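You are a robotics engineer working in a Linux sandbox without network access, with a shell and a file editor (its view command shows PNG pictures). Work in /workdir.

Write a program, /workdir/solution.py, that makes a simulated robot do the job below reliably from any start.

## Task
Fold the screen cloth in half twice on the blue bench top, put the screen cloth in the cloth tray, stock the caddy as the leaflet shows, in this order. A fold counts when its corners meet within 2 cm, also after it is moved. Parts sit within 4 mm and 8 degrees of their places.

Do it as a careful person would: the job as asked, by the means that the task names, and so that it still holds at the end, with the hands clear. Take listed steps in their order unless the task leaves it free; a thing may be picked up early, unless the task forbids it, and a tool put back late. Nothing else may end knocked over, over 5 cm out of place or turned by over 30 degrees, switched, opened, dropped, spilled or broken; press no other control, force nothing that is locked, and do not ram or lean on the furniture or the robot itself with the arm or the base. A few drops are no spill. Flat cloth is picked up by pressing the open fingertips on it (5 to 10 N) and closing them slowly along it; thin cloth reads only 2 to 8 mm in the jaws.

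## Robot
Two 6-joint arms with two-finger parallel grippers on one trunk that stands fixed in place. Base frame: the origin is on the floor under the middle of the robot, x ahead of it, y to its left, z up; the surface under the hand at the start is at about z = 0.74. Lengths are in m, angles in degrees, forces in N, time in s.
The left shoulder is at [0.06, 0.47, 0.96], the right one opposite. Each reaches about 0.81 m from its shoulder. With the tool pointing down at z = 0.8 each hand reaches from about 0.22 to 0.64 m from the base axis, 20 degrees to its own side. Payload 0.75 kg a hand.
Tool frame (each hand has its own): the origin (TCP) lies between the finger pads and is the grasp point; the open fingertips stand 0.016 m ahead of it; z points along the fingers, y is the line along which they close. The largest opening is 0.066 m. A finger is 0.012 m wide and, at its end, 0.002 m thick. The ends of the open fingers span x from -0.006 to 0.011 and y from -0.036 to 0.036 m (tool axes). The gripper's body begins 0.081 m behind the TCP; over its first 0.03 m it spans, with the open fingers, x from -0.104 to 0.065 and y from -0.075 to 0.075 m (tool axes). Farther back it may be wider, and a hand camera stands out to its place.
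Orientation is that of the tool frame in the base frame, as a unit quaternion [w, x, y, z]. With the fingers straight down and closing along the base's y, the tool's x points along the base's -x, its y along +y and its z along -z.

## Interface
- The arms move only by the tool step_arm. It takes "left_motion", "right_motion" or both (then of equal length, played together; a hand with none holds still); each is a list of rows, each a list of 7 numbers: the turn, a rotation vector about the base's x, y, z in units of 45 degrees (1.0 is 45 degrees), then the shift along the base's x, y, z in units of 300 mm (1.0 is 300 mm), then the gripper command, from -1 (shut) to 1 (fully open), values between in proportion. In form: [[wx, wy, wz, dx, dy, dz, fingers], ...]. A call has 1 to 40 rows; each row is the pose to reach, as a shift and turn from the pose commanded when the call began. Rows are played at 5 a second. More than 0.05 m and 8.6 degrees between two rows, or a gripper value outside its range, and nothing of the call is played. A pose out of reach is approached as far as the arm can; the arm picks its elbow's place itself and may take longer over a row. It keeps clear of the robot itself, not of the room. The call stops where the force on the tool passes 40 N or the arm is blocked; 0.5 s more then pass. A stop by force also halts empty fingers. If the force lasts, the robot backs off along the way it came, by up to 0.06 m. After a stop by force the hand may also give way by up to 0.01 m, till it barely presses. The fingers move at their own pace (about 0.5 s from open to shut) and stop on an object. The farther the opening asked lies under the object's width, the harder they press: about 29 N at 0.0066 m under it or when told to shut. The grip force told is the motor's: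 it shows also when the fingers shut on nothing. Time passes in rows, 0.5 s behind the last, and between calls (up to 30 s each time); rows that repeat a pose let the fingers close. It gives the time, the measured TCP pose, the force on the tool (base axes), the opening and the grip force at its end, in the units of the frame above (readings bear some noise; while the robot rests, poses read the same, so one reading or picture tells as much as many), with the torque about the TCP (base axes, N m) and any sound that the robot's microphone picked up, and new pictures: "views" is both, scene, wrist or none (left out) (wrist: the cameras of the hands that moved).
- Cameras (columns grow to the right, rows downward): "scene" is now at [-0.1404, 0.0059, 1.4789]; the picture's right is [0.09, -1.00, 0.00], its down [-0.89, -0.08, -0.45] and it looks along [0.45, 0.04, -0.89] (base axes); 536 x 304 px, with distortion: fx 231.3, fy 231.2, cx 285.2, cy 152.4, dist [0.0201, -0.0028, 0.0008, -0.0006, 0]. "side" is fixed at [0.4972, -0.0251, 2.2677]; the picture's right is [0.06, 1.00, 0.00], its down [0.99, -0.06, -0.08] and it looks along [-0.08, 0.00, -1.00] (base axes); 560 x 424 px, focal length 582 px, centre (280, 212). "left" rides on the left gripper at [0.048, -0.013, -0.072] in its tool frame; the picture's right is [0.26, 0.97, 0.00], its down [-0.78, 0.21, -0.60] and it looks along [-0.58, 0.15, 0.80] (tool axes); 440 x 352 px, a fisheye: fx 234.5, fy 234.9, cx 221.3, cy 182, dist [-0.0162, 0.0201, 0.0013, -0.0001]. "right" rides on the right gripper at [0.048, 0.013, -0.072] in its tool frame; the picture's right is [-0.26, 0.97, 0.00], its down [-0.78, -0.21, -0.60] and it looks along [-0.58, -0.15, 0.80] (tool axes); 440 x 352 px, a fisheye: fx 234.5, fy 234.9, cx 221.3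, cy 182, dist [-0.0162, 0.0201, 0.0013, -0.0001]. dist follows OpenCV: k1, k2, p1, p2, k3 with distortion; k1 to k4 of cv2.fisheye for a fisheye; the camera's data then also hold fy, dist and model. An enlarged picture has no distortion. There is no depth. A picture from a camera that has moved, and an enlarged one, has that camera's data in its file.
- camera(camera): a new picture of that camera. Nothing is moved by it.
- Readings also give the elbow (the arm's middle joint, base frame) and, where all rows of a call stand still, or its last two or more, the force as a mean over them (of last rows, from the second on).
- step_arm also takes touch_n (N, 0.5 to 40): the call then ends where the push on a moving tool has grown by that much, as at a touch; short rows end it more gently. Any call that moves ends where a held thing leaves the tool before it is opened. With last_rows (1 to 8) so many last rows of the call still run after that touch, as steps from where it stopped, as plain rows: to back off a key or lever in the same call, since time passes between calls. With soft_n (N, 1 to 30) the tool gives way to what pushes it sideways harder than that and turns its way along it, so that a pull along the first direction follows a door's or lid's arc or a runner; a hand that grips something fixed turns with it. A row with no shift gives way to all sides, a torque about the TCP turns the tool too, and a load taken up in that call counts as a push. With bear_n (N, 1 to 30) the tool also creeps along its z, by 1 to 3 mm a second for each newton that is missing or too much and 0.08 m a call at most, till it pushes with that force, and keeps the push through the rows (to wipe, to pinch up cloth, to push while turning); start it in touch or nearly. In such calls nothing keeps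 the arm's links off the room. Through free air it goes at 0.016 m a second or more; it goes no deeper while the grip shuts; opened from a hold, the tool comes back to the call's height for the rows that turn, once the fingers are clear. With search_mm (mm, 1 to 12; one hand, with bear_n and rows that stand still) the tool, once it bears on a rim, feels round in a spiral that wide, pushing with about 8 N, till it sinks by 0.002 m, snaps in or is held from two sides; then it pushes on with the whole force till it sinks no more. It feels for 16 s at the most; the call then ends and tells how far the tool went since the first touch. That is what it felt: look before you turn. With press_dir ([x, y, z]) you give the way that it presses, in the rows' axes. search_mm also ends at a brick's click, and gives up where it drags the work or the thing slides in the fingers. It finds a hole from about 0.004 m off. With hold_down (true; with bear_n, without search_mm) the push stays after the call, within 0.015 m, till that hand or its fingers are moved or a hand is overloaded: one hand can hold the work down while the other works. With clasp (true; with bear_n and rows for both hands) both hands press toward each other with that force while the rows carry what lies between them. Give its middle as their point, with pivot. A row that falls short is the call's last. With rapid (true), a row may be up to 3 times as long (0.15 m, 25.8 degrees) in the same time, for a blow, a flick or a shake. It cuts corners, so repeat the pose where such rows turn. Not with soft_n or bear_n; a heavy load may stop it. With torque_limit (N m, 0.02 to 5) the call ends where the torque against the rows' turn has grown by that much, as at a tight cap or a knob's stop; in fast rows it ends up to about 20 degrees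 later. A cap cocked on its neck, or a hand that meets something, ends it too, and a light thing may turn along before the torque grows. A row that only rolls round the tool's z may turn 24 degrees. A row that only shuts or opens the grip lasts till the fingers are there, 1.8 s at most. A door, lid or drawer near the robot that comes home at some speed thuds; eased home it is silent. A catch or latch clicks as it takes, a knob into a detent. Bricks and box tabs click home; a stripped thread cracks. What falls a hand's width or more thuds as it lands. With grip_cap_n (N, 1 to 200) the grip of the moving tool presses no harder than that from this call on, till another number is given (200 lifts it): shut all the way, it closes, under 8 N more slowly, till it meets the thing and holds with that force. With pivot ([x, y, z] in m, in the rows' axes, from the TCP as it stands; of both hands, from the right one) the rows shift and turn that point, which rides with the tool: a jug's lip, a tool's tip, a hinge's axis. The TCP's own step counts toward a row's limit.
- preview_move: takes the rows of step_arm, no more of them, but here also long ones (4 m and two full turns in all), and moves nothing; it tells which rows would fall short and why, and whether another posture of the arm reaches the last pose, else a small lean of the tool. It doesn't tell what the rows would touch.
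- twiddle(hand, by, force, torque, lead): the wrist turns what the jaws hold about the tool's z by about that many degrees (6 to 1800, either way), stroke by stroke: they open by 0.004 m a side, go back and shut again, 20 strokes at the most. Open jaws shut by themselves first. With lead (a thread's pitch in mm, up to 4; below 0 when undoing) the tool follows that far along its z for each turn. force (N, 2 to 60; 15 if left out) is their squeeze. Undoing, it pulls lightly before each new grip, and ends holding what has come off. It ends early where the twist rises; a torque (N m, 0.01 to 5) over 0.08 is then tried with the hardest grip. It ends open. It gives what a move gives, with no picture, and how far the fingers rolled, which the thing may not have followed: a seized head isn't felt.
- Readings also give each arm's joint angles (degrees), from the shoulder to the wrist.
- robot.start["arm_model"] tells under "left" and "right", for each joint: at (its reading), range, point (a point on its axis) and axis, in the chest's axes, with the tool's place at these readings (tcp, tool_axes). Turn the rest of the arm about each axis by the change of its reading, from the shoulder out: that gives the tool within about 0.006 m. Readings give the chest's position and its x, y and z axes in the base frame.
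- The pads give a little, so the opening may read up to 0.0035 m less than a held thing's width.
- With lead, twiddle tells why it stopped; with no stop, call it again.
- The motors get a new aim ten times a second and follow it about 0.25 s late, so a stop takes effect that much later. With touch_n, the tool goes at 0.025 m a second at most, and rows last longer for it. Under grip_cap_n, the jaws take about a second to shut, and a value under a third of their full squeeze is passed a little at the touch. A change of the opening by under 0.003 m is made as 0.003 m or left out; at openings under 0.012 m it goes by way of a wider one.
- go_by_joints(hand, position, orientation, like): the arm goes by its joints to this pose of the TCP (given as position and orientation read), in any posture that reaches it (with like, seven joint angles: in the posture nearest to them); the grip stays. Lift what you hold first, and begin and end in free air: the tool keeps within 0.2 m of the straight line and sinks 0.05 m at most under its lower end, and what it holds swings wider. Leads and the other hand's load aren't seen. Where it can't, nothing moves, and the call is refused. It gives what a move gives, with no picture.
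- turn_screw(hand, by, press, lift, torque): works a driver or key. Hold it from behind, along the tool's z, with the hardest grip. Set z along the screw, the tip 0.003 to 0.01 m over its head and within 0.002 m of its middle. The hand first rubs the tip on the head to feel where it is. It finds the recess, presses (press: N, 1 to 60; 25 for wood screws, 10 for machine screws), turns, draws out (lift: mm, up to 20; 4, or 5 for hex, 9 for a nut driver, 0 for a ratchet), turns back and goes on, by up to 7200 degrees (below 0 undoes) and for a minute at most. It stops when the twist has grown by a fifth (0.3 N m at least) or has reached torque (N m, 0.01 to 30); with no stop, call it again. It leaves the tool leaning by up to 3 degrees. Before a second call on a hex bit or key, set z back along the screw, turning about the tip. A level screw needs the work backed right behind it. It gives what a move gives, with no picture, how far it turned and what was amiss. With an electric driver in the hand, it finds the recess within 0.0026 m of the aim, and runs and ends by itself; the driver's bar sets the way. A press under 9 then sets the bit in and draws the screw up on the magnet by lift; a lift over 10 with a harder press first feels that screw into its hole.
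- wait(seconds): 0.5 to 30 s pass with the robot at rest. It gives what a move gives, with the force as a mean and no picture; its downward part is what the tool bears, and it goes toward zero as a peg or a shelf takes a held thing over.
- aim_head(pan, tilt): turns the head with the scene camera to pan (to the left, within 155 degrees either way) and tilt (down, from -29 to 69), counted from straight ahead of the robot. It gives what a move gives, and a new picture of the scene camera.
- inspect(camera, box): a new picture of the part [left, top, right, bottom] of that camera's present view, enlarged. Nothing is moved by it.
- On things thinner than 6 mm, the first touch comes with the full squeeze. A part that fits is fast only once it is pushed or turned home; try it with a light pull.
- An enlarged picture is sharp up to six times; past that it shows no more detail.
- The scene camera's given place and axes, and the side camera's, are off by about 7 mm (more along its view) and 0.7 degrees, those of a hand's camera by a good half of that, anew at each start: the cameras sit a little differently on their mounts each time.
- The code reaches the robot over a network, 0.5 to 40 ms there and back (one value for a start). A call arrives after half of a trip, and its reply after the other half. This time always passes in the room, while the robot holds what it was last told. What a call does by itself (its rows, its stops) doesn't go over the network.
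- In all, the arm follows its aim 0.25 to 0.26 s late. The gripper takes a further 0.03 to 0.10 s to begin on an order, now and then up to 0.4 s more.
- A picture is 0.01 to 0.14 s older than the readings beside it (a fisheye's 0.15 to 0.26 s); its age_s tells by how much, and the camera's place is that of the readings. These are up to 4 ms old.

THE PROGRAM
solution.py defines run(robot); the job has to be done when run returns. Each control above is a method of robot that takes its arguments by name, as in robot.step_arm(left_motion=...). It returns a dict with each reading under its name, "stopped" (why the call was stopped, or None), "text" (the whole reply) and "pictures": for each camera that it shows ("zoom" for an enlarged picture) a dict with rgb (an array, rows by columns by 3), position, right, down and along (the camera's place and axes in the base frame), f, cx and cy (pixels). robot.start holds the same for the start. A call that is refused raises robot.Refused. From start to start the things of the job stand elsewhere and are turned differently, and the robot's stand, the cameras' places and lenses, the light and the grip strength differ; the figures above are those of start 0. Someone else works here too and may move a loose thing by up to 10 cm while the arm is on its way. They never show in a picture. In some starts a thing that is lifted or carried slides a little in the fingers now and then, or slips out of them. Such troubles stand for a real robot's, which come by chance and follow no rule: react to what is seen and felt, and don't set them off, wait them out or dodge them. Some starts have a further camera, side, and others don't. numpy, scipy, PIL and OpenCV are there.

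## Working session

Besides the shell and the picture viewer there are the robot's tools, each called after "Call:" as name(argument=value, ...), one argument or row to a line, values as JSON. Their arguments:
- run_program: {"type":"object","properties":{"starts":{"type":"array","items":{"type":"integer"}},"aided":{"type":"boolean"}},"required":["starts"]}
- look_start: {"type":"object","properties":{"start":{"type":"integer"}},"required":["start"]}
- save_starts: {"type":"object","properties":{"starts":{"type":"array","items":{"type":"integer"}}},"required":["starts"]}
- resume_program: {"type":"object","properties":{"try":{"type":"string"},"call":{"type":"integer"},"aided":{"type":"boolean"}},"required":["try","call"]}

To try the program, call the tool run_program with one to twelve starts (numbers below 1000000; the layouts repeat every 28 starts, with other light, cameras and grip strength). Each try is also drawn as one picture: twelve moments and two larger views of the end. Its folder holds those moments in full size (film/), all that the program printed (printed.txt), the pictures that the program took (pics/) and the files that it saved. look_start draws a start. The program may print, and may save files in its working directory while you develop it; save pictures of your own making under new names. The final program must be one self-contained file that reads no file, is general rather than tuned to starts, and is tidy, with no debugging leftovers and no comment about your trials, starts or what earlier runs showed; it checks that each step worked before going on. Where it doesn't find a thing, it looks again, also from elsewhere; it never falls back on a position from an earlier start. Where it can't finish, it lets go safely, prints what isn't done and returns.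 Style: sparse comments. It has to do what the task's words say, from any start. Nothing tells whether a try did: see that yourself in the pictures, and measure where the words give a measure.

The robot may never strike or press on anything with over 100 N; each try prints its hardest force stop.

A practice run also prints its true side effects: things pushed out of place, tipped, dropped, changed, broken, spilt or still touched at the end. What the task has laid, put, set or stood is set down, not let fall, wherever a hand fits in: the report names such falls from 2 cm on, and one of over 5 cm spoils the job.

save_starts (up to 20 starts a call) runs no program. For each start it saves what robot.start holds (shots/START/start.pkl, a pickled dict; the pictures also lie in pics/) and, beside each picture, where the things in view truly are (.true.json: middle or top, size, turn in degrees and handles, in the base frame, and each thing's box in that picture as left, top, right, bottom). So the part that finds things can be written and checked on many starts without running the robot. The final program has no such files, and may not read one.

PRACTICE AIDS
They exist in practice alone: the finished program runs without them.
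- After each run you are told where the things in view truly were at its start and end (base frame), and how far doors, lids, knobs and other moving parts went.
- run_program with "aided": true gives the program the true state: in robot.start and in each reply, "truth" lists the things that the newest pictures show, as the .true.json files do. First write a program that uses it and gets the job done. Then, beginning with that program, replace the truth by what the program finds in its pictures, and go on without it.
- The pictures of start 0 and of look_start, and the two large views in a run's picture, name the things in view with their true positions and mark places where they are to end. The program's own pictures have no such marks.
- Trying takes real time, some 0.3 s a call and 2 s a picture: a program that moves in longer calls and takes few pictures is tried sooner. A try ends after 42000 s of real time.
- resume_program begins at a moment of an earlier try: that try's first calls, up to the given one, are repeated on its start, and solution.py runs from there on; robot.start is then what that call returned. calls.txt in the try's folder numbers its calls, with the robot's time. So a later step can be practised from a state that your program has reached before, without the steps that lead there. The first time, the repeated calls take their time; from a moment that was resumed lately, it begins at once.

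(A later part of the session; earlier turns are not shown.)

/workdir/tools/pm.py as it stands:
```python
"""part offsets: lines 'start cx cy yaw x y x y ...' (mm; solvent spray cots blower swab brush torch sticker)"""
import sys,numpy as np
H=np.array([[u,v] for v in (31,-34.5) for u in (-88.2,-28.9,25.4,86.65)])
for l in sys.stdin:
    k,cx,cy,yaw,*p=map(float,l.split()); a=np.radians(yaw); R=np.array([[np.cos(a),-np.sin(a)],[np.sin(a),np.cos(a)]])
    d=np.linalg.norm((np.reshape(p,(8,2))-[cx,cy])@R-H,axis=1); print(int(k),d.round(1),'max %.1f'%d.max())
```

Call:
run_program(
  starts=[613,614,615,616,617,618,619,620,621,622,623,624],
)

```text
start 613: the program ran to its end; ended at 103 s after 58 calls; force stops 0; side effects: none; picture: runs/317_start613/film.png
truly, at the start (base frame, m): screen cloth middle [0.437, 0.023, 0.741], its own corners [[0.287, 0.172, 0.741], [0.287, -0.126, 0.741], [0.586, -0.121, 0.742], [0.584, 0.168, 0.741]], 99% lying open; blue bench top top [0.535, 0.025, 0.74], turned -90.0 degrees; cloth tray inside top [0.385, 0.36, 0.744], turned -90.0 degrees; cleaning caddy middle [0.483, -0.25, 0.754], turned 74.0 degrees; solvent bottle middle [0.263, -0.158, 0.793], turned -45.0 degrees; screen spray middle [0.259, -0.321, 0.794], turned 25.0 degrees; finger cot tube middle [0.354, -0.44, 0.775], turned -103.0 degrees; air blower middle [0.24, -0.394, 0.794], turned 101.0 degrees; swab tube middle [0.278, -0.258, 0.783], turned -22.0 degrees; lens brush middle [0.348, -0.358, 0.78], turned 124.0 degrees; inspection torch middle [0.37, -0.501, 0.782], turned 43.0 degrees; sticker tub middle [0.337, -0.151, 0.769], turned 112.0 degrees; leaflet middle [0.746, -0.27, 0.873], turned -92.0 degrees
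truly, at the end (base frame, m): screen cloth middle [0.434, 0.014, 0.741], its own corners [[0.29, 0.169, 0.741], [0.285, -0.128, 0.741], [0.574, -0.14, 0.742], [0.58, 0.154, 0.741]], 99% lying open; blue bench top top [0.535, 0.025, 0.74], turned -90.0 degrees; cloth tray inside top [0.385, 0.36, 0.744], turned -90.0 degrees; cleaning caddy middle [0.474, -0.265, 0.754], turned 75.0 degrees; solvent bottle middle [0.263, -0.158, 0.793], turned -45.0 degrees; screen spray middle [0.259, -0.321, 0.794], turned 25.0 degrees; finger cot tube middle [0.354, -0.44, 0.775], turned -103.0 degrees; air blower middle [0.24, -0.394, 0.794], turned 101.0 degrees; swab tube middle [0.278, -0.258, 0.783], turned -22.0 degrees; lens brush middle [0.348, -0.358, 0.78], turned 124.0 degrees; inspection torch middle [0.37, -0.501, 0.782], turned 43.0 degrees; sticker tub middle [0.337, -0.151, 0.769], turned 112.0 degrees; cloth tray middle [0.385, 0.36, 0.752], turned -90.0 degrees; red lead middle [0.342, -0.915, 0.742]; red power plug middle [0.49, -0.88, 0.745], turned -90.0 degrees
Stopped: the cloth is caught under the caddy. Not done: folding the cloth, putting it in the tray, stocking the screen spray, stocking the solvent bottle, stocking the air blower, stocking the finger cot tube, stocking the sticker tub, stocking the inspection torch, stocking the lens brush, stocking the swab tube.

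start 614: the program ran to its end; ended at 525 s after 338 calls; force stops 0; side effects: none; picture: runs/317_start614/film.png
truly, at the start (base frame, m): screen cloth middle [0.482, 0.06, 0.741], its own corners [[0.323, 0.198, 0.741], [0.343, -0.098, 0.741], [0.64, -0.073, 0.742], [0.619, 0.214, 0.741]], 100% lying open; blue bench top top [0.635, 0.025, 0.74], turned -90.0 degrees; cloth tray inside top [0.485, 0.36, 0.744], turned -90.0 degrees; cleaning caddy middle [0.604, -0.38, 0.754], turned 75.0 degrees; solvent bottle middle [0.412, -0.305, 0.793], turned 83.0 degrees; screen spray middle [0.473, -0.381, 0.794], turned 127.0 degrees; finger cot tube middle [0.458, -0.194, 0.775], turned 31.0 degrees; air blower middle [0.422, -0.475, 0.794], turned -167.0 degrees; swab tube middle [0.301, -0.421, 0.783], turned -62.0 degrees; lens brush middle [0.645, -0.109, 0.78], turned 153.0 degrees; inspection torch middle [0.476, -0.254, 0.782], turned -149.0 degrees; sticker tub middle [0.372, -0.154, 0.769], turned 71.0 degrees; cloth tray middle [0.485, 0.36, 0.752], turned -90.0 degrees
truly, at the end (base frame, m): screen cloth middle [0.481, 0.381, 0.748], its own corners [[0.545, 0.303, 0.747], [0.536, 0.298, 0.758], [0.54, 0.306, 0.759], [0.54, 0.307, 0.745]], 26% lying open; blue bench top top [0.635, 0.025, 0.74], turned -90.0 degrees; cloth tray inside top [0.485, 0.36, 0.744], turned -90.0 degrees; cleaning caddy middle [0.605, -0.38, 0.754], turned 74.0 degrees; solvent bottle middle [0.551, -0.456, 0.798], turned 99.0 degrees; screen spray middle [0.568, -0.399, 0.799], turned 122.0 degrees; finger cot tube middle [0.58, -0.348, 0.78], turned 19.0 degrees; air blower middle [0.597, -0.288, 0.799], turned -151.0 degrees; swab tube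 middle [0.613, -0.473, 0.788], turned -76.0 degrees; lens brush middle [0.629, -0.417, 0.785], turned -173.0 degrees; inspection torch middle [0.643, -0.365, 0.787], turned -165.0 degrees; sticker tub middle [0.662, -0.306, 0.774], turned 26.0 degrees; cloth tray middle [0.485, 0.36, 0.752], turned -90.0 degrees; red lead middle [0.442, -0.915, 0.742]

start 615: the program ran to its end; ended at 465 s after 301 calls; force stops 0; side effects: none; picture: runs/317_start615/film.png
truly, at the start (base frame, m): screen cloth middle [0.394, 0.067, 0.741], its own corners [[0.22, 0.186, 0.741], [0.274, -0.107, 0.741], [0.567, -0.047, 0.742], [0.512, 0.236, 0.741]], 100% lying open; blue bench top top [0.535, 0.025, 0.74], turned -90.0 degrees; cloth tray inside top [0.385, 0.36, 0.744], turned -90.0 degrees; cleaning caddy middle [0.486, -0.272, 0.754], turned -84.0 degrees; solvent bottle middle [0.353, -0.367, 0.793], turned -72.0 degrees; screen spray middle [0.224, -0.494, 0.794], turned -83.0 degrees; finger cot tube middle [0.303, -0.444, 0.775], turned 75.0 degrees; air blower middle [0.4, -0.517, 0.794], turned 96.0 degrees; swab tube middle [0.355, -0.255, 0.783], turned -151.0 degrees; lens brush middle [0.351, -0.315, 0.78], turned 90.0 degrees; inspection torch middle [0.328, -0.171, 0.782], turned 86.0 degrees; sticker tub middle [0.22, -0.246, 0.769], turned -54.0 degrees
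truly, at the end (base frame, m): screen cloth middle [0.383, 0.382, 0.748], its own corners [[0.45, 0.308, 0.747], [0.443, 0.305, 0.756], [0.444, 0.312, 0.758], [0.446, 0.31, 0.745]], 26% lying open; blue bench top top [0.535, 0.025, 0.74], turned -90.0 degrees; cloth tray inside top [0.385, 0.36, 0.744], turned -90.0 degrees; cleaning caddy middle [0.486, -0.272, 0.754], turned -84.0 degrees; solvent bottle middle [0.508, -0.182, 0.798], turned -68.0 degrees; screen spray middle [0.514, -0.241, 0.799], turned -51.0 degrees; finger cot tube middle [0.521, -0.294, 0.78], turned 131.0 degrees; air blower middle [0.526, -0.354, 0.799], turned 118.0 degrees; swab tube middle [0.444, -0.188, 0.788], turned -151.0 degrees; lens brush middle [0.451, -0.248, 0.785], turned 113.0 degrees; inspection torch middle [0.455, -0.3, 0.787], turned 61.0 degrees; sticker tub middle [0.461, -0.36, 0.774], turned -42.0 degrees; cloth tray middle [0.385, 0.36, 0.752], turned -90.0 degrees; red lead middle [0.342, -0.915, 0.742]; red power plug middle [0.49, -0.88, 0.745], turned -90.0 degrees

start 616: the program ran to its end; ended at 512 s after 324 calls; force stops 0; side effects: none; picture: runs/317_start616/film.png
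truly, at the start (base frame, m): screen cloth middle [0.464, 0.05, 0.741], its own corners [[0.311, 0.196, 0.741], [0.317, -0.102, 0.741], [0.616, -0.091, 0.742], [0.608, 0.198, 0.741]], 100% lying open; blue bench top top [0.585, 0.025, 0.74], turned -90.0 degrees; cloth tray inside top [0.435, 0.36, 0.744], turned -90.0 degrees; cleaning caddy middle [0.556, -0.33, 0.754], turned -74.0 degrees; solvent bottle middle [0.334, -0.441, 0.793], turned -14.0 degrees; screen spray middle [0.368, -0.203, 0.794], turned -9.0 degrees; finger cot tube middle [0.37, -0.274, 0.775], turned 73.0 degrees; air blower middle [0.42, -0.138, 0.794], turned -169.0 degrees; swab tube middle [0.403, -0.399, 0.783], turned 125.0 degrees; lens brush middle [0.353, -0.151, 0.78], turned 36.0 degrees; inspection torch middle [0.256, -0.43, 0.782], turned -157.0 degrees; sticker tub middle [0.292, -0.26, 0.769], turned 70.0 degrees; cloth tray middle [0.435, 0.36, 0.752], turned -90.0 degrees
truly, at the end (base frame, m): screen cloth middle [0.431, 0.388, 0.748], its own corners [[0.497, 0.312, 0.747], [0.491, 0.308, 0.748], [0.495, 0.322, 0.76], [0.494, 0.315, 0.745]], 26% lying open; blue bench top top [0.585, 0.025, 0.74], turned -90.0 degrees; cloth tray inside top [0.435, 0.36, 0.744], turned -90.0 degrees; cleaning caddy middle [0.556, -0.33, 0.754], turned -74.0 degrees; solvent bottle middle [0.559, -0.236, 0.798], turned 55.0 degrees; screen spray middle [0.577, -0.293, 0.799], turned -51.0 degrees; finger cot tube middle [0.593, -0.345, 0.78], turned 4.0 degrees; air blower middle [0.609, -0.403, 0.799], turned 155.0 degrees; swab tube middle [0.499, -0.256, 0.788], turned 140.0 degrees; lens brush middle [0.516, -0.312, 0.785], turned -62.0 degrees; inspection torch middle [0.531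, -0.363, 0.787], turned -156.0 degrees; sticker tub middle [0.547, -0.422, 0.774], turned 35.0 degrees; cloth tray middle [0.435, 0.36, 0.752], turned -90.0 degrees; red lead middle [0.392, -0.915, 0.742]

start 617: the program ran to its end; ended at 440 s after 277 calls; force stops 0; side effects: none; picture: runs/317_start617/film.png
truly, at the start (base frame, m): screen cloth middle [0.454, 0.068, 0.741], its own corners [[0.282, 0.191, 0.741], [0.33, -0.103, 0.741], [0.624, -0.05, 0.742], [0.576, 0.234, 0.741]], 100% lying open; blue bench top top [0.585, 0.025, 0.74], turned -90.0 degrees; cloth tray inside top [0.435, 0.36, 0.744], turned -90.0 degrees; cleaning caddy middle [0.59, -0.249, 0.754], turned -90.0 degrees; solvent bottle middle [0.393, -0.485, 0.793], turned -72.0 degrees; screen spray middle [0.276, -0.143, 0.794], turned -8.0 degrees; finger cot tube middle [0.443, -0.18, 0.775], turned 6.0 degrees; air blower middle [0.414, -0.249, 0.794], turned -133.0 degrees; swab tube middle [0.472, -0.348, 0.783], turned 159.0 degrees; lens brush middle [0.32, -0.318, 0.78], turned 58.0 degrees; inspection torch middle [0.305, -0.407, 0.782], turned 4.0 degrees; sticker tub middle [0.323, -0.252, 0.769], turned -159.0 degrees
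truly, at the end (base frame, m): screen cloth middle [0.433, 0.383, 0.748], its own corners [[0.508, 0.314, 0.747], [0.501, 0.312, 0.757], [0.502, 0.315, 0.756], [0.503, 0.318, 0.745]], 27% lying open; blue bench top top [0.585, 0.025, 0.74], turned -90.0 degrees; cloth tray inside top [0.435, 0.36, 0.744], turned -90.0 degrees; cleaning caddy middle [0.59, -0.249, 0.754], turned -90.0 degrees; solvent bottle middle [0.622, -0.16, 0.798], turned -141.0 degrees; screen spray middle [0.621, -0.219, 0.799], turned -39.0 degrees; finger cot tube middle [0.622, -0.273, 0.78], turned 38.0 degrees; air blower middle [0.622, -0.334, 0.799], turned -151.0 degrees; swab tube middle [0.555, -0.162, 0.788], turned 174.0 degrees; lens brush middle [0.556, -0.221, 0.785], turned 95.0 degrees; inspection torch middle [0.557, -0.273, 0.787], turned 11.0 degrees; sticker tub middle [0.557, -0.335, 0.774], turned 178.0 degrees; cloth tray middle [0.435, 0.36, 0.752], turned -90.0 degrees; red lead middle [0.392, -0.915, 0.742]

start 618: the program ran to its end; ended at 468 s after 294 calls; force stops 0; side effects: none; picture: runs/317_start618/film.png
truly, at the start (base frame, m): screen cloth middle [0.481, -0.008, 0.741], its own corners [[0.313, 0.12, 0.741], [0.352, -0.175, 0.741], [0.647, -0.131, 0.742], [0.608, 0.154, 0.741]], 100% lying open; blue bench top top [0.585, -0.025, 0.74], turned -90.0 degrees; cloth tray inside top [0.435, 0.31, 0.744], turned -90.0 degrees; cleaning caddy middle [0.577, -0.279, 0.754], turned -90.0 degrees; solvent bottle middle [0.414, -0.362, 0.793], turned -158.0 degrees; screen spray middle [0.302, -0.28, 0.794], turned 130.0 degrees; finger cot tube middle [0.563, -0.492, 0.775], turned -1.0 degrees; air blower middle [0.291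, -0.413, 0.794], turned 99.0 degrees; swab tube middle [0.467, -0.485, 0.783], turned -121.0 degrees; lens brush middle [0.428, -0.276, 0.78], turned -69.0 degrees; inspection torch middle [0.362, -0.579, 0.782], turned 43.0 degrees; sticker tub middle [0.374, -0.207, 0.769], turned -63.0 degrees; cloth tray middle [0.435, 0.31, 0.752], turned -90.0 degrees
truly, at the end (base frame, m): screen cloth middle [0.429, 0.33, 0.748], its own corners [[0.496, 0.257, 0.747], [0.487, 0.252, 0.759], [0.491, 0.26, 0.759], [0.491, 0.259, 0.745]], 26% lying open; blue bench top top [0.585, -0.025, 0.74], turned -90.0 degrees; cloth tray inside top [0.435, 0.31, 0.744], turned -90.0 degrees; cleaning caddy middle [0.577, -0.279, 0.754], turned -90.0 degrees; solvent bottle middle [0.607, -0.19, 0.798], turned -160.0 degrees; screen spray middle [0.607, -0.249, 0.799], turned 117.0 degrees; finger cot tube middle [0.609, -0.305, 0.78], turned 59.0 degrees; air blower middle [0.609, -0.365, 0.799], turned 95.0 degrees; swab tube middle [0.542, -0.192, 0.788], turned -91.0 degrees; lens brush middle [0.543, -0.251, 0.785], turned -23.0 degrees; inspection torch middle [0.544, -0.304, 0.787], turned 81.0 degrees; sticker tub middle [0.544, -0.364, 0.774], turned -90.0 degrees; cloth tray middle [0.435, 0.31, 0.752], turned -90.0 degrees

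start 619: the program ran to its end; ended at 483 s after 293 calls; force stops 0; side effects: none; picture: runs/317_start619/film.png
truly, at the start (base frame, m): screen cloth middle [0.457, 0.018, 0.741], its own corners [[0.303, 0.163, 0.741], [0.311, -0.135, 0.741], [0.61, -0.122, 0.742], [0.6, 0.167, 0.741]], 100% lying open; blue bench top top [0.585, -0.025, 0.74], turned -90.0 degrees; cloth tray inside top [0.435, 0.31, 0.744], turned -90.0 degrees; cleaning caddy middle [0.546, -0.325, 0.754], turned -91.0 degrees; solvent bottle middle [0.39, -0.497, 0.793], turned -140.0 degrees; screen spray middle [0.364, -0.224, 0.794], turned -172.0 degrees; finger cot tube middle [0.261, -0.328, 0.775], turned -76.0 degrees; air blower middle [0.297, -0.207, 0.794], turned 120.0 degrees; swab tube middle [0.43, -0.283, 0.783], turned -7.0 degrees; lens brush middle [0.446, -0.42, 0.78], turned -14.0 degrees; inspection torch middle [0.323, -0.293, 0.782], turned -31.0 degrees; sticker tub middle [0.348, -0.408, 0.769], turned 25.0 degrees; cloth tray middle [0.435, 0.31, 0.752], turned -90.0 degrees
truly, at the end (base frame, m): screen cloth middle [0.435, 0.327, 0.748], its own corners [[0.504, 0.254, 0.746], [0.5, 0.251, 0.755], [0.504, 0.262, 0.76], [0.497, 0.257, 0.745]], 26% lying open; blue bench top top [0.585, -0.025, 0.74], turned -90.0 degrees; cloth tray inside top [0.435, 0.31, 0.744], turned -90.0 degrees; cleaning caddy middle [0.546, -0.325, 0.754], turned -91.0 degrees; solvent bottle middle [0.58, -0.237, 0.798], turned -71.0 degrees; screen spray middle [0.577, -0.297, 0.799], turned 168.0 degrees; finger cot tube middle [0.576, -0.351, 0.78], turned -58.0 degrees; air blower middle [0.575, -0.412, 0.799], turned 79.0 degrees; swab tube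 middle [0.515, -0.237, 0.788], turned -7.0 degrees; lens brush middle [0.512, -0.296, 0.785], turned 49.0 degrees; inspection torch middle [0.512, -0.349, 0.787], turned -50.0 degrees; sticker tub middle [0.51, -0.41, 0.774], turned 19.0 degrees; cloth tray middle [0.435, 0.31, 0.752], turned -90.0 degrees

start 620: the program ran to its end; ended at 501 s after 306 calls; force stops 0; side effects: none; picture: runs/317_start620/film.png
truly, at the start (base frame, m): screen cloth middle [0.408, 0.162, 0.741], its own corners [[0.249, 0.301, 0.741], [0.268, 0.004, 0.741], [0.566, 0.028, 0.742], [0.545, 0.316, 0.741]], 100% lying open; blue bench top top [0.535, 0.125, 0.74], turned -90.0 degrees; cloth tray inside top [0.385, 0.46, 0.744], turned -90.0 degrees; cleaning caddy middle [0.465, -0.237, 0.754], turned -92.0 degrees; solvent bottle middle [0.212, -0.112, 0.793], turned -21.0 degrees; screen spray middle [0.48, -0.032, 0.794], turned -90.0 degrees; finger cot tube middle [0.293, -0.414, 0.775], turned 147.0 degrees; air blower middle [0.338, -0.203, 0.794], turned -84.0 degrees; swab tube middle [0.289, -0.329, 0.783], turned 60.0 degrees; lens brush middle [0.314, -0.14, 0.78], turned -93.0 degrees; inspection torch middle [0.256, -0.038, 0.782], turned 156.0 degrees; sticker tub middle [0.225, -0.371, 0.769], turned -43.0 degrees; leaflet middle [0.702, -0.089, 0.873], turned -78.0 degrees
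truly, at the end (base frame, m): screen cloth middle [0.383, 0.483, 0.748], its own corners [[0.451, 0.408, 0.746], [0.443, 0.404, 0.754], [0.448, 0.415, 0.759], [0.445, 0.41, 0.745]], 26% lying open; blue bench top top [0.535, 0.125, 0.74], turned -90.0 degrees; cloth tray inside top [0.385, 0.46, 0.744], turned -90.0 degrees; cleaning caddy middle [0.465, -0.237, 0.754], turned -92.0 degrees; solvent bottle middle [0.497, -0.151, 0.798], turned 89.0 degrees; screen spray middle [0.496, -0.21, 0.799], turned -104.0 degrees; finger cot tube middle [0.495, -0.263, 0.78], turned -161.0 degrees; air blower middle [0.494, -0.324, 0.799], turned -128.0 degrees; swab tube middle [0.433, -0.148, 0.788], turned 70.0 degrees; lens brush middle [0.432, -0.206, 0.785], turned -80.0 degrees; inspection torch middle [0.43, -0.262, 0.787], turned 123.0 degrees; sticker tub middle [0.428, -0.322, 0.774], turned -21.0 degrees; cloth tray middle [0.385, 0.46, 0.752], turned -90.0 degrees; red lead middle [0.342, -0.815, 0.742]; red power plug middle [0.49, -0.78, 0.745], turned -90.0 degrees; red usb plug middle [0.488, -0.85, 0.744], turned -90.0 degrees

start 621: the program ran to its end; ended at 527 s after 330 calls; force stops 0; side effects: none; picture: runs/317_start621/film.png
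truly, at the start (base frame, m): screen cloth middle [0.521, -0.015, 0.741], its own corners [[0.369, 0.131, 0.741], [0.374, -0.166, 0.741], [0.672, -0.156, 0.742], [0.665, 0.132, 0.741]], 100% lying open; blue bench top top [0.635, -0.025, 0.74], turned -90.0 degrees; cloth tray inside top [0.485, 0.31, 0.744], turned -90.0 degrees; cleaning caddy middle [0.605, -0.385, 0.754], turned -91.0 degrees; solvent bottle middle [0.486, -0.205, 0.793], turned -89.0 degrees; screen spray middle [0.385, -0.201, 0.794], turned -32.0 degrees; finger cot tube middle [0.404, -0.441, 0.775], turned -43.0 degrees; air blower middle [0.486, -0.332, 0.794], turned 82.0 degrees; swab tube middle [0.344, -0.476, 0.783], turned 170.0 degrees; lens brush middle [0.526, -0.542, 0.78], turned -161.0 degrees; inspection torch middle [0.494, -0.4, 0.782], turned 153.0 degrees; sticker tub middle [0.381, -0.376, 0.769], turned -63.0 degrees; cloth tray middle [0.485, 0.31, 0.752], turned -90.0 degrees
truly, at the end (base frame, m): screen cloth middle [0.478, 0.329, 0.749], its own corners [[0.536, 0.255, 0.747], [0.531, 0.262, 0.748], [0.539, 0.253, 0.767], [0.533, 0.262, 0.745]], 26% lying open; blue bench top top [0.635, -0.025, 0.74], turned -90.0 degrees; cloth tray inside top [0.485, 0.31, 0.744], turned -90.0 degrees; cleaning caddy middle [0.605, -0.385, 0.754], turned -91.0 degrees; solvent bottle middle [0.637, -0.298, 0.798], turned -134.0 degrees; screen spray middle [0.635, -0.356, 0.799], turned -64.0 degrees; finger cot tube middle [0.635, -0.411, 0.78], turned 8.0 degrees; air blower middle [0.635, -0.472, 0.799], turned 14.0 degrees; swab tube middle [0.573, -0.297, 0.788], turned -171.0 degrees; lens brush middle [0.57, -0.355, 0.785], turned -78.0 degrees; inspection torch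 middle [0.57, -0.41, 0.787], turned 150.0 degrees; sticker tub middle [0.569, -0.471, 0.774], turned -79.0 degrees; cloth tray middle [0.485, 0.31, 0.752], turned -90.0 degrees

start 622: the program ran to its end; ended at 477 s after 291 calls; force stops 0; side effects: none; picture: runs/317_start622/film.png
truly, at the start (base frame, m): screen cloth middle [0.444, 0.119, 0.741], its own corners [[0.29, 0.264, 0.741], [0.299, -0.034, 0.741], [0.597, -0.02, 0.742], [0.587, 0.268, 0.741]], 100% lying open; blue bench top top [0.585, 0.075, 0.74], turned -90.0 degrees; cloth tray inside top [0.435, 0.41, 0.744], turned -90.0 degrees; cleaning caddy middle [0.524, -0.254, 0.754], turned -99.0 degrees; solvent bottle middle [0.371, -0.22, 0.793], turned -8.0 degrees; screen spray middle [0.424, -0.088, 0.794], turned -69.0 degrees; finger cot tube middle [0.331, -0.1, 0.775], turned 79.0 degrees; air blower middle [0.31, -0.399, 0.794], turned 13.0 degrees; swab tube middle [0.398, -0.156, 0.783], turned -130.0 degrees; lens brush middle [0.26, -0.294, 0.78], turned 160.0 degrees; inspection torch middle [0.283, -0.069, 0.782], turned -93.0 degrees; sticker tub middle [0.288, -0.167, 0.769], turned 164.0 degrees
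truly, at the end (base frame, m): screen cloth middle [0.426, 0.435, 0.748], its own corners [[0.492, 0.359, 0.746], [0.487, 0.355, 0.757], [0.488, 0.363, 0.76], [0.486, 0.363, 0.745]], 26% lying open; blue bench top top [0.585, 0.075, 0.74], turned -90.0 degrees; cloth tray inside top [0.435, 0.41, 0.744], turned -90.0 degrees; cleaning caddy middle [0.524, -0.254, 0.754], turned -99.0 degrees; solvent bottle middle [0.568, -0.172, 0.798], turned 14.0 degrees; screen spray middle [0.559, -0.231, 0.799], turned -91.0 degrees; finger cot tube middle [0.549, -0.283, 0.78], turned 147.0 degrees; air blower middle [0.541, -0.343, 0.799], turned 12.0 degrees; swab tube middle [0.505, -0.161, 0.788], turned -138.0 degrees; lens brush middle [0.495, -0.22, 0.785], turned 179.0 degrees; inspection torch middle [0.487, -0.273, 0.787], turned -128.0 degrees; sticker tub middle [0.476, -0.334, 0.774], turned 130.0 degrees; cloth tray middle [0.435, 0.41, 0.752], turned -90.0 degrees; red lead middle [0.392, -0.865, 0.742]; red power plug middle [0.54, -0.83, 0.745], turned -90.0 degrees

start 623: the program ran to its end; ended at 465 s after 302 calls; force stops 0; side effects: none; picture: runs/317_start623/film.png
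truly, at the start (base frame, m): screen cloth middle [0.418, 0.014, 0.741], its own corners [[0.25, 0.142, 0.741], [0.289, -0.153, 0.741], [0.584, -0.109, 0.742], [0.545, 0.177, 0.741]], 100% lying open; blue bench top top [0.535, -0.025, 0.74], turned -90.0 degrees; cloth tray inside top [0.385, 0.31, 0.744], turned -90.0 degrees; cleaning caddy middle [0.491, -0.402, 0.754], turned -100.0 degrees; solvent bottle middle [0.251, -0.336, 0.793], turned -157.0 degrees; screen spray middle [0.341, -0.402, 0.794], turned 72.0 degrees; finger cot tube middle [0.331, -0.223, 0.775], turned -139.0 degrees; air blower middle [0.351, -0.326, 0.794], turned -103.0 degrees; swab tube middle [0.206, -0.4, 0.783], turned 161.0 degrees; lens brush middle [0.498, -0.223, 0.78], turned -71.0 degrees; inspection torch middle [0.243, -0.488, 0.782], turned -122.0 degrees; sticker tub middle [0.27, -0.187, 0.769], turned 3.0 degrees; cloth tray middle [0.385, 0.31, 0.752], turned -90.0 degrees; leaflet middle [0.755, -0.314, 0.873], turned -88.0 degrees
truly, at the end (base frame, m): screen cloth middle [0.387, 0.317, 0.748], its own corners [[0.455, 0.243, 0.746], [0.452, 0.241, 0.755], [0.459, 0.255, 0.755], [0.451, 0.245, 0.745]], 26% lying open; blue bench top top [0.535, -0.025, 0.74], turned -90.0 degrees; cloth tray inside top [0.385, 0.31, 0.744], turned -90.0 degrees; cleaning caddy middle [0.491, -0.402, 0.754], turned -100.0 degrees; solvent bottle middle [0.536, -0.32, 0.798], turned -145.0 degrees; screen spray middle [0.527, -0.378, 0.799], turned 68.0 degrees; finger cot tube middle [0.518, -0.432, 0.78], turned -136.0 degrees; air blower middle [0.506, -0.492, 0.799], turned -135.0 degrees; swab tube middle [0.473, -0.31, 0.788], turned 177.0 degrees; lens brush middle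 [0.461, -0.367, 0.785], turned -37.0 degrees; inspection torch middle [0.453, -0.422, 0.787], turned -109.0 degrees; sticker tub middle [0.443, -0.481, 0.774], turned -56.0 degrees; cloth tray middle [0.385, 0.31, 0.752], turned -90.0 degrees

start 624: the program ran to its end; ended at 486 s after 312 calls; force stops 0; side effects: none; picture: runs/317_start624/film.png
truly, at the start (base frame, m): screen cloth middle [0.482, 0.098, 0.741], its own corners [[0.336, 0.251, 0.741], [0.329, -0.047, 0.741], [0.627, -0.049, 0.742], [0.632, 0.239, 0.741]], 99% lying open; blue bench top top [0.585, 0.075, 0.74], turned -90.0 degrees; cloth tray inside top [0.435, 0.41, 0.744], turned -90.0 degrees; cleaning caddy middle [0.576, -0.251, 0.754], turned -91.0 degrees; solvent bottle middle [0.423, -0.086, 0.793], turned 175.0 degrees; screen spray middle [0.421, -0.44, 0.794], turned -120.0 degrees; finger cot tube middle [0.366, -0.113, 0.775], turned -19.0 degrees; air blower middle [0.34, -0.398, 0.794], turned -88.0 degrees; swab tube middle [0.439, -0.245, 0.783], turned -105.0 degrees; lens brush middle [0.369, -0.183, 0.78], turned 39.0 degrees; inspection torch middle [0.273, -0.37, 0.782], turned 85.0 degrees; sticker tub middle [0.299, -0.183, 0.769], turned -180.0 degrees; cloth tray middle [0.435, 0.41, 0.752], turned -90.0 degrees
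truly, at the end (base frame, m): screen cloth middle [0.436, 0.431, 0.748], its own corners [[0.504, 0.358, 0.747], [0.499, 0.356, 0.756], [0.498, 0.359, 0.76], [0.502, 0.361, 0.745]], 26% lying open; blue bench top top [0.585, 0.075, 0.74], turned -90.0 degrees; cloth tray inside top [0.435, 0.41, 0.744], turned -90.0 degrees; cleaning caddy middle [0.576, -0.251, 0.754], turned -91.0 degrees; solvent bottle middle [0.607, -0.164, 0.798], turned 144.0 degrees; screen spray middle [0.606, -0.223, 0.799], turned -100.0 degrees; finger cot tube middle [0.606, -0.276, 0.78], turned -9.0 degrees; air blower middle [0.606, -0.338, 0.799], turned -89.0 degrees; swab tube middle [0.542, -0.163, 0.788], turned -104.0 degrees; lens brush middle [0.543, -0.222, 0.785], turned 63.0 degrees; inspection torch middle [0.542, -0.277, 0.787], turned 79.0 degrees; sticker tub middle [0.542, -0.335, 0.774], turned 143.0 degrees; cloth tray middle [0.435, 0.41, 0.752], turned -90.0 degrees; red lead middle [0.392, -0.865, 0.742]; red power plug middle [0.54, -0.83, 0.745], turned -90.0 degrees
```

```bash
cd /workdir && python3 tools/cm.py <<'E'
614 [[0.545, 0.303, 0.747], [0.536, 0.298, 0.758], [0.54, 0.306, 0.759], [0.54, 0.307, 0.745]]
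615 [[0.45, 0.308, 0.747], [0.443, 0.305, 0.756], [0.444, 0.312, 0.758], [0.446, 0.31, 0.745]]
616 [[0.497, 0.312, 0.747], [0.491, 0.308, 0.748], [0.495, 0.322, 0.76], [0.494, 0.315, 0.745]]
617 [[0.508, 0.314, 0.747], [0.501, 0.312, 0.757], [0.502, 0.315, 0.756], [0.503, 0.318, 0.745]]
618 [[0.496, 0.257, 0.747], [0.487, 0.252, 0.759], [0.491, 0.26, 0.759], [0.491, 0.259, 0.745]]
619 [[0.504, 0.254, 0.746], [0.5, 0.251, 0.755], [0.504, 0.262, 0.76], [0.497, 0.257, 0.745]]
620 [[0.451, 0.408, 0.746], [0.443, 0.404, 0.754], [0.448, 0.415, 0.759], [0.445, 0.41, 0.745]]
621 [[0.536, 0.255, 0.747], [0.531, 0.262, 0.748], [0.539, 0.253, 0.767], [0.533, 0.262, 0.745]]
622 [[0.492, 0.359, 0.746], [0.487, 0.355, 0.757], [0.488, 0.363, 0.76], [0.486, 0.363, 0.745]]
623 [[0.455, 0.243, 0.746], [0.452, 0.241, 0.755], [0.459, 0.255, 0.755], [0.451, 0.245, 0.745]]
624 [[0.504, 0.358, 0.747], [0.499, 0.356, 0.756], [0.498, 0.359, 0.76], [0.502, 0.361, 0.745]]
E
python3 tools/pm.py <<'E'
614 605 -380 74 551 -456 568 -399 580 -348 597 -288 613 -473 629 -417 643 -365 662 -306
615 486 -272 -84 508 -182 514 -241 521 -294 526 -354 444 -188 451 -248 455 -300 461 -360
616 556 -330 -74 559 -236 577 -293 593 -345 609 -403 499 -256 516 -312 531 -363 547 -422
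617 590 -249 -90 622 -160 621 -219 622 -273 622 -334 555 -162 556 -221 557 -273 557 -335
618 577 -279 -90 607 -190 607 -249 609 -305 609 -365 542 -192 543 -251 544 -304 544 -364
619 546 -325 -91 580 -237 577 -297 576 -351 575 -412 515 -237 512 -296 512 -349 510 -410
620 465 -237 -92 497 -151 496 -210 495 -263 494 -324 433 -148 432 -206 430 -262 428 -322
621 605 -385 -91 637 -298 635 -356 635 -411 635 -472 573 -297 570 -355 570 -410 569 -471
622 524 -254 -99 568 -172 559 -231 549 -283 541 -343 505 -161 495 -220 487 -273 476 -334
623 491 -402 -100 536 -320 527 -378 518 -432 506 -492 473 -310 461 -367 453 -422 443 -481
624 576 -251 -91 607 -164 606 -223 606 -276 606 -338 542 -163 543 -222 542 -277 542 -335
E
cat tools/cm.py
```

```text
614 3D 16.3 2D 10.3 (4 5 2) (9 -4 13) (1 0 14)
615 3D 13.3 2D 7.6 (2 4 2) (5 -3 11) (-2 -2 13)
616 3D 18.9 2D 14.6 (3 3 2) (7 -3 3) (-7 1 15)
617 3D 13.6 2D 7.3 (4 5 2) (6 -2 12) (3 -1 11)
618 3D 16.2 2D 10.3 (2 5 2) (7 -4 14) (-1 0 14)
619 3D 17.3 2D 11.7 (3 7 1) (6 3 10) (-5 7 15)
620 3D 15.2 2D 12.1 (2 6 1) (6 -2 9) (-5 3 14)
621 3D 24.5 2D 12.0 (7 3 2) (0 -2 3) (9 6 22)
622 3D 15.1 2D 8.1 (4 6 1) (8 1 12) (0 2 15)
623 3D 16.2 2D 15.7 (2 4 1) (4 1 10) (-10 8 10)
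624 3D 15.7 2D 6.1 (3 2 2) (5 -3 11) (2 -4 15)
614 [0.3 0.8 2.4 2.1 1.5 1.2 2.2 0.2] max 2.4
615 [1.  1.  1.5 0.9 1.5 2.6 1.1 1.8] max 2.6
616 [2.6 1.1 0.9 1.9 1.4 1.2 1.5 0.9] max 2.6
617 [1.3 1.1 1.7 1.9 1.3 1.  2.1 1.6] max 2.1
618 [1.3 1.5 1.2 1.2 1.3 1.  1.6 2.2] max 2.2
619 [1.5 0.6 0.6 0.5 2.1 0.5 1.2 1. ] max 2.1
620 [2.3 1.3 0.5 1.2 0.7 1.  0.9 0.6] max 2.3
621 [0.8 1.6 0.6 0.5 1.2 1.1 0.2 0. ] max 1.6
622 [0.5 0.7 1.9 1.4 1.4 0.6 1.3 0.4] max 1.9
623 [1.  1.  1.  0.9 1.1 1.2 1.1 1.1] max 1.2
624 [1.7 1.5 1.1 0.5 1.3 1.1 1.5 2.9] max 2.9
"""corner distances: lines 'start [[..]]' on stdin"""
import sys,numpy as np
for l in sys.stdin:
    k,c=l.split(' ',1); c=np.array(eval(c))*1000; D=c[:,None]-c
    L=(c[:3]-c[3])@np.array([[0,1,0],[-1,0,0],[0,0,1]])
    print(k,'3D %.1f 2D %.1f'%(np.linalg.norm(D,axis=2).max(),np.linalg.norm(D[...,:2],axis=2).max()),' '.join('(%d %d %d)'%tuple(np.round(r)) for r in L))
```

```bash
cd /workdir; cat tools/pat.py; cat tools/zm.py; ls runs/317_start621 runs/317_start621/pics | head -150
```

```text
"""from clean runs: looks (L=see_corners), corrections (D), transfer (T)"""
import sys,glob,re
for r in sys.argv[1:]:
  for d in sorted(glob.glob(f'/workdir/runs/{r}_*')):
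    s=''.join(l.split()[3][0] for l in open(d+'/calls.txt'))
    out=[]
    for m in re.finditer(r'(?<=s)ci(?=s)|(?<=sss)cscsc(?=ssssci)|(?<=s)ici(?=s)',s):
        if m.start()<60: continue
        out.append({'ci':'L','cscsc':'D','ici':'T'}[m[0]]+str(m.end()))
    print(d[-3:],' '.join(out))
import sys,cv2,glob,numpy as np
sys.path.insert(0,'/workdir/tools'); from mont import mont
ims=[];lab=[]
for spec in sys.argv[3:]:
    d,ns=spec.split(':')
    for n in ns.split(','):
        i=cv2.imread(glob.glob(f'/workdir/runs/{d}/pics/{n}_*.png')[0]); s=400/max(i.shape[:2])
        i=cv2.resize(i,None,fx=s,fy=s,interpolation=cv2.INTER_AREA).astype(np.float32); i=np.clip(i*230/np.percentile(i[...,2],98),0,255).astype(np.uint8)
        ims.append(i); lab.append(d[-3:]+':'+n)
cv2.imwrite(sys.argv[1],mont(ims,int(sys.argv[2]),1.0,lab))
runs/317_start621:
calls.txt
film
film.png
pics
printed.txt
solution.py

runs/317_start621/pics:
000_left.json
000_left.png
000_right.json
000_right.png
000_scene.json
000_scene.png
000_side.json
000_side.png
002_scene.json
002_scene.png
003_scene.json
003_scene.png
004_zoom.json
004_zoom.png
007_right.json
007_right.png
009_right.json
009_right.png
012_right.json
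012_right.png
014_right.json
014_right.png
017_zoom.json
017_zoom.png
018_scene.json
018_scene.png
019_zoom.json
019_zoom.png
022_left.json
022_left.png
024_left.json
024_left.png
027_left.json
027_left.png
029_left.json
029_left.png
032_zoom.json
032_zoom.png
033_zoom.json
033_zoom.png
035_zoom.json
035_zoom.png
038_right.json
038_right.png
040_scene.json
040_scene.png
041_zoom.json
041_zoom.png
044_right.json
044_right.png
046_right.json
046_right.png
051_right.json
051_right.png
061_scene.json
061_scene.png
062_zoom.json
062_zoom.png
065_zoom.json
065_zoom.png
066_left.json
066_left.png
067_right.json
067_right.png
069_zoom.json
069_zoom.png
093_zoom.json
093_zoom.png
095_left.json
095_left.png
100_left.json
100_left.png
110_left.json
110_left.png
112_left.json
112_left.png
119_right.json
119_right.png
134_left.json
134_left.png
135_zoom.json
135_zoom.png
141_left.json
141_left.png
142_zoom.json
142_zoom.png
145_zoom.json
145_zoom.png
146_scene.json
146_scene.png
147_zoom.json
147_zoom.png
150_left.json
150_left.png
155_left.json
155_left.png
165_zoom.json
165_zoom.png
166_scene.json
166_scene.png
167_zoom.json
167_zoom.png
169_left.json
169_left.png
170_zoom.json
170_zoom.png
178_left.json
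178_left.png
179_zoom.json
179_zoom.png
186_left.json
186_left.png
188_left.json
188_left.png
191_left.json
191_left.png
196_left.json
196_left.png
197_zoom.json
197_zoom.png
206_left.json
206_left.png
207_zoom.json
207_zoom.png
210_zoom.json
210_zoom.png
213_right.json
213_right.png
215_right.json
215_right.png
217_right.json
217_right.png
220_right.json
220_right.png
223_right.json
223_right.png
225_right.json
225_right.png
227_right.json
227_right.png
229_right.json
```

```bash
cd /workdir && python3 tools/pat.py 317 312 301 299 298 283; python3 tools/zm.py /tmp/m.png 4 317_start621:135,142,170,179,186,188,191,196,197,206,207
```

```text
613 
614 L93 L101 T105 T123 L126 L134
615 L112 L121 T125 T142 L145 L153
616 L107 L114 T118 T135 L138 L148
617 L91 L99 T103 T120 L123 L132
618 L92 L101 T105 T123 L126 L134
619 L94 L102 T106 T123 L126 L136 D147 L153 L163
620 L116 L124 T128 T145 L148 L157
621 L112 L119 T123 T141 L144 L152 D163 L169 L178
622 L108 L118 T122 T139 L142 L150
623 L115 L124 T128 T147 L150 L159
624 L117 L126 T130 T147 L150 L158
601 L97 L106 T110 T127 L130 L139
602 L107 L116 T120 T137 L140 L149
603 L90 L98 T102 T119 L122 L129
604 L95 L102 T106 T123 L126 L134
605 L91 L102 T106 T123 L126 L134
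606 L117 L125 T129 T146 L149 L158 D168 L174 L184
607 L89 L97 T101 T118 L121 L130 D141 L147 L154
608 L91 L99 T103 T120 L123 L131
609 L73 L134 L142 T146 T163 L166 L174
610 L115 L125 D136 L142 L155 T159 T176 L179 L188 D199 L205 L214
611 L106 L114 T118 T135 L138 L146
612 L96 L104 T108 T125 L128 L135
589 L97 L106 T110 T127 L130 L138
590 L95 L104 T108 T125 L128 L136
591 L90 L99 T103 T120 L123 L131
592 L62 L122 L130 T134 T152 L155 L163
593 L64 L128 L136 T140 T163 L166 L175
594 L126 L134 T138 T155 L158 L166
595 L95 L104 T108 T126 L129 L137
596 L105 L113 T117 T134 L137 L145 D156 L162 L169
597 L89 L98 T102 T119 L122 L131
598 L96 L105 T109 T126 L129 L138
599 L94 L102 T106 T123 L126 L134 D144 L150 L158
600 L91 L99 D110 L116 L125 T129 T146 L149 L159 D170 L176 L187
577 L114 L122 T126 T143 L146 L155
578 L114 L123 T127 T144 L147 L156
579 L89 L97 T101 T118 L121 L129
580 L89 L97 T101 T119 L122 L130
581 L70 L134 L143 T147 T165 L168 L177
582 L126 L135 T139 T156 L159 L168
583 L109 L117 T121 T138 L141 L149
584 L90 L97 T101 T119 L122 L130
585 
586 L90 L99 T103 T121 L124 L132
587 L88 L96 T100 T117 L120 L128
588 L110 L118 T122 T139 L142 L150
565 L117 L126 T130 T147 L150 L158
566 L109 L117 T121 T138 L141 L149
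567 L92 L101 T105 T122 L125 L134
568 L112 L120 T124 T141 L144 L153
569 L89 L98 T102 T119 L122 L130
570 L104 L112 T116 T133 L136 L144
571 L96 L104 T108 T125 L128 L136
572 L95 L103 T107 T124 L127 L135
573 L93 L102 T106 T135 L138 L146
574 L117 L127 T131 T155 L158 L167
575 L95 L103 D113 L119 L127 D137 L143 L154 T158 T175 L178 L185
576 L97 L106 T110 T127 L130 L138
534 L100 L107 T111 T128 L131 L139
535 L91 L99 T103 T120 L123 L131
536 L63 L121 L129 T133 T150 L153 L160
537 L62 L119 L127 T131 T149 L152 L160
538 L109 L117 T121 T138 L141 L148
539 L95 L103 T107 T124 L127 L136
540 L114 L124 T128 T145 L148 L157
541 L88 L96 T100 T118 L121 L130
542 L94 L104 T108 T125 L128 L136
543 L94 L102 T106 T123 L126 L134
544 L91 L100 T104 T121 L124 L132
545 L97 L105 T109 T126 L129 L137
```

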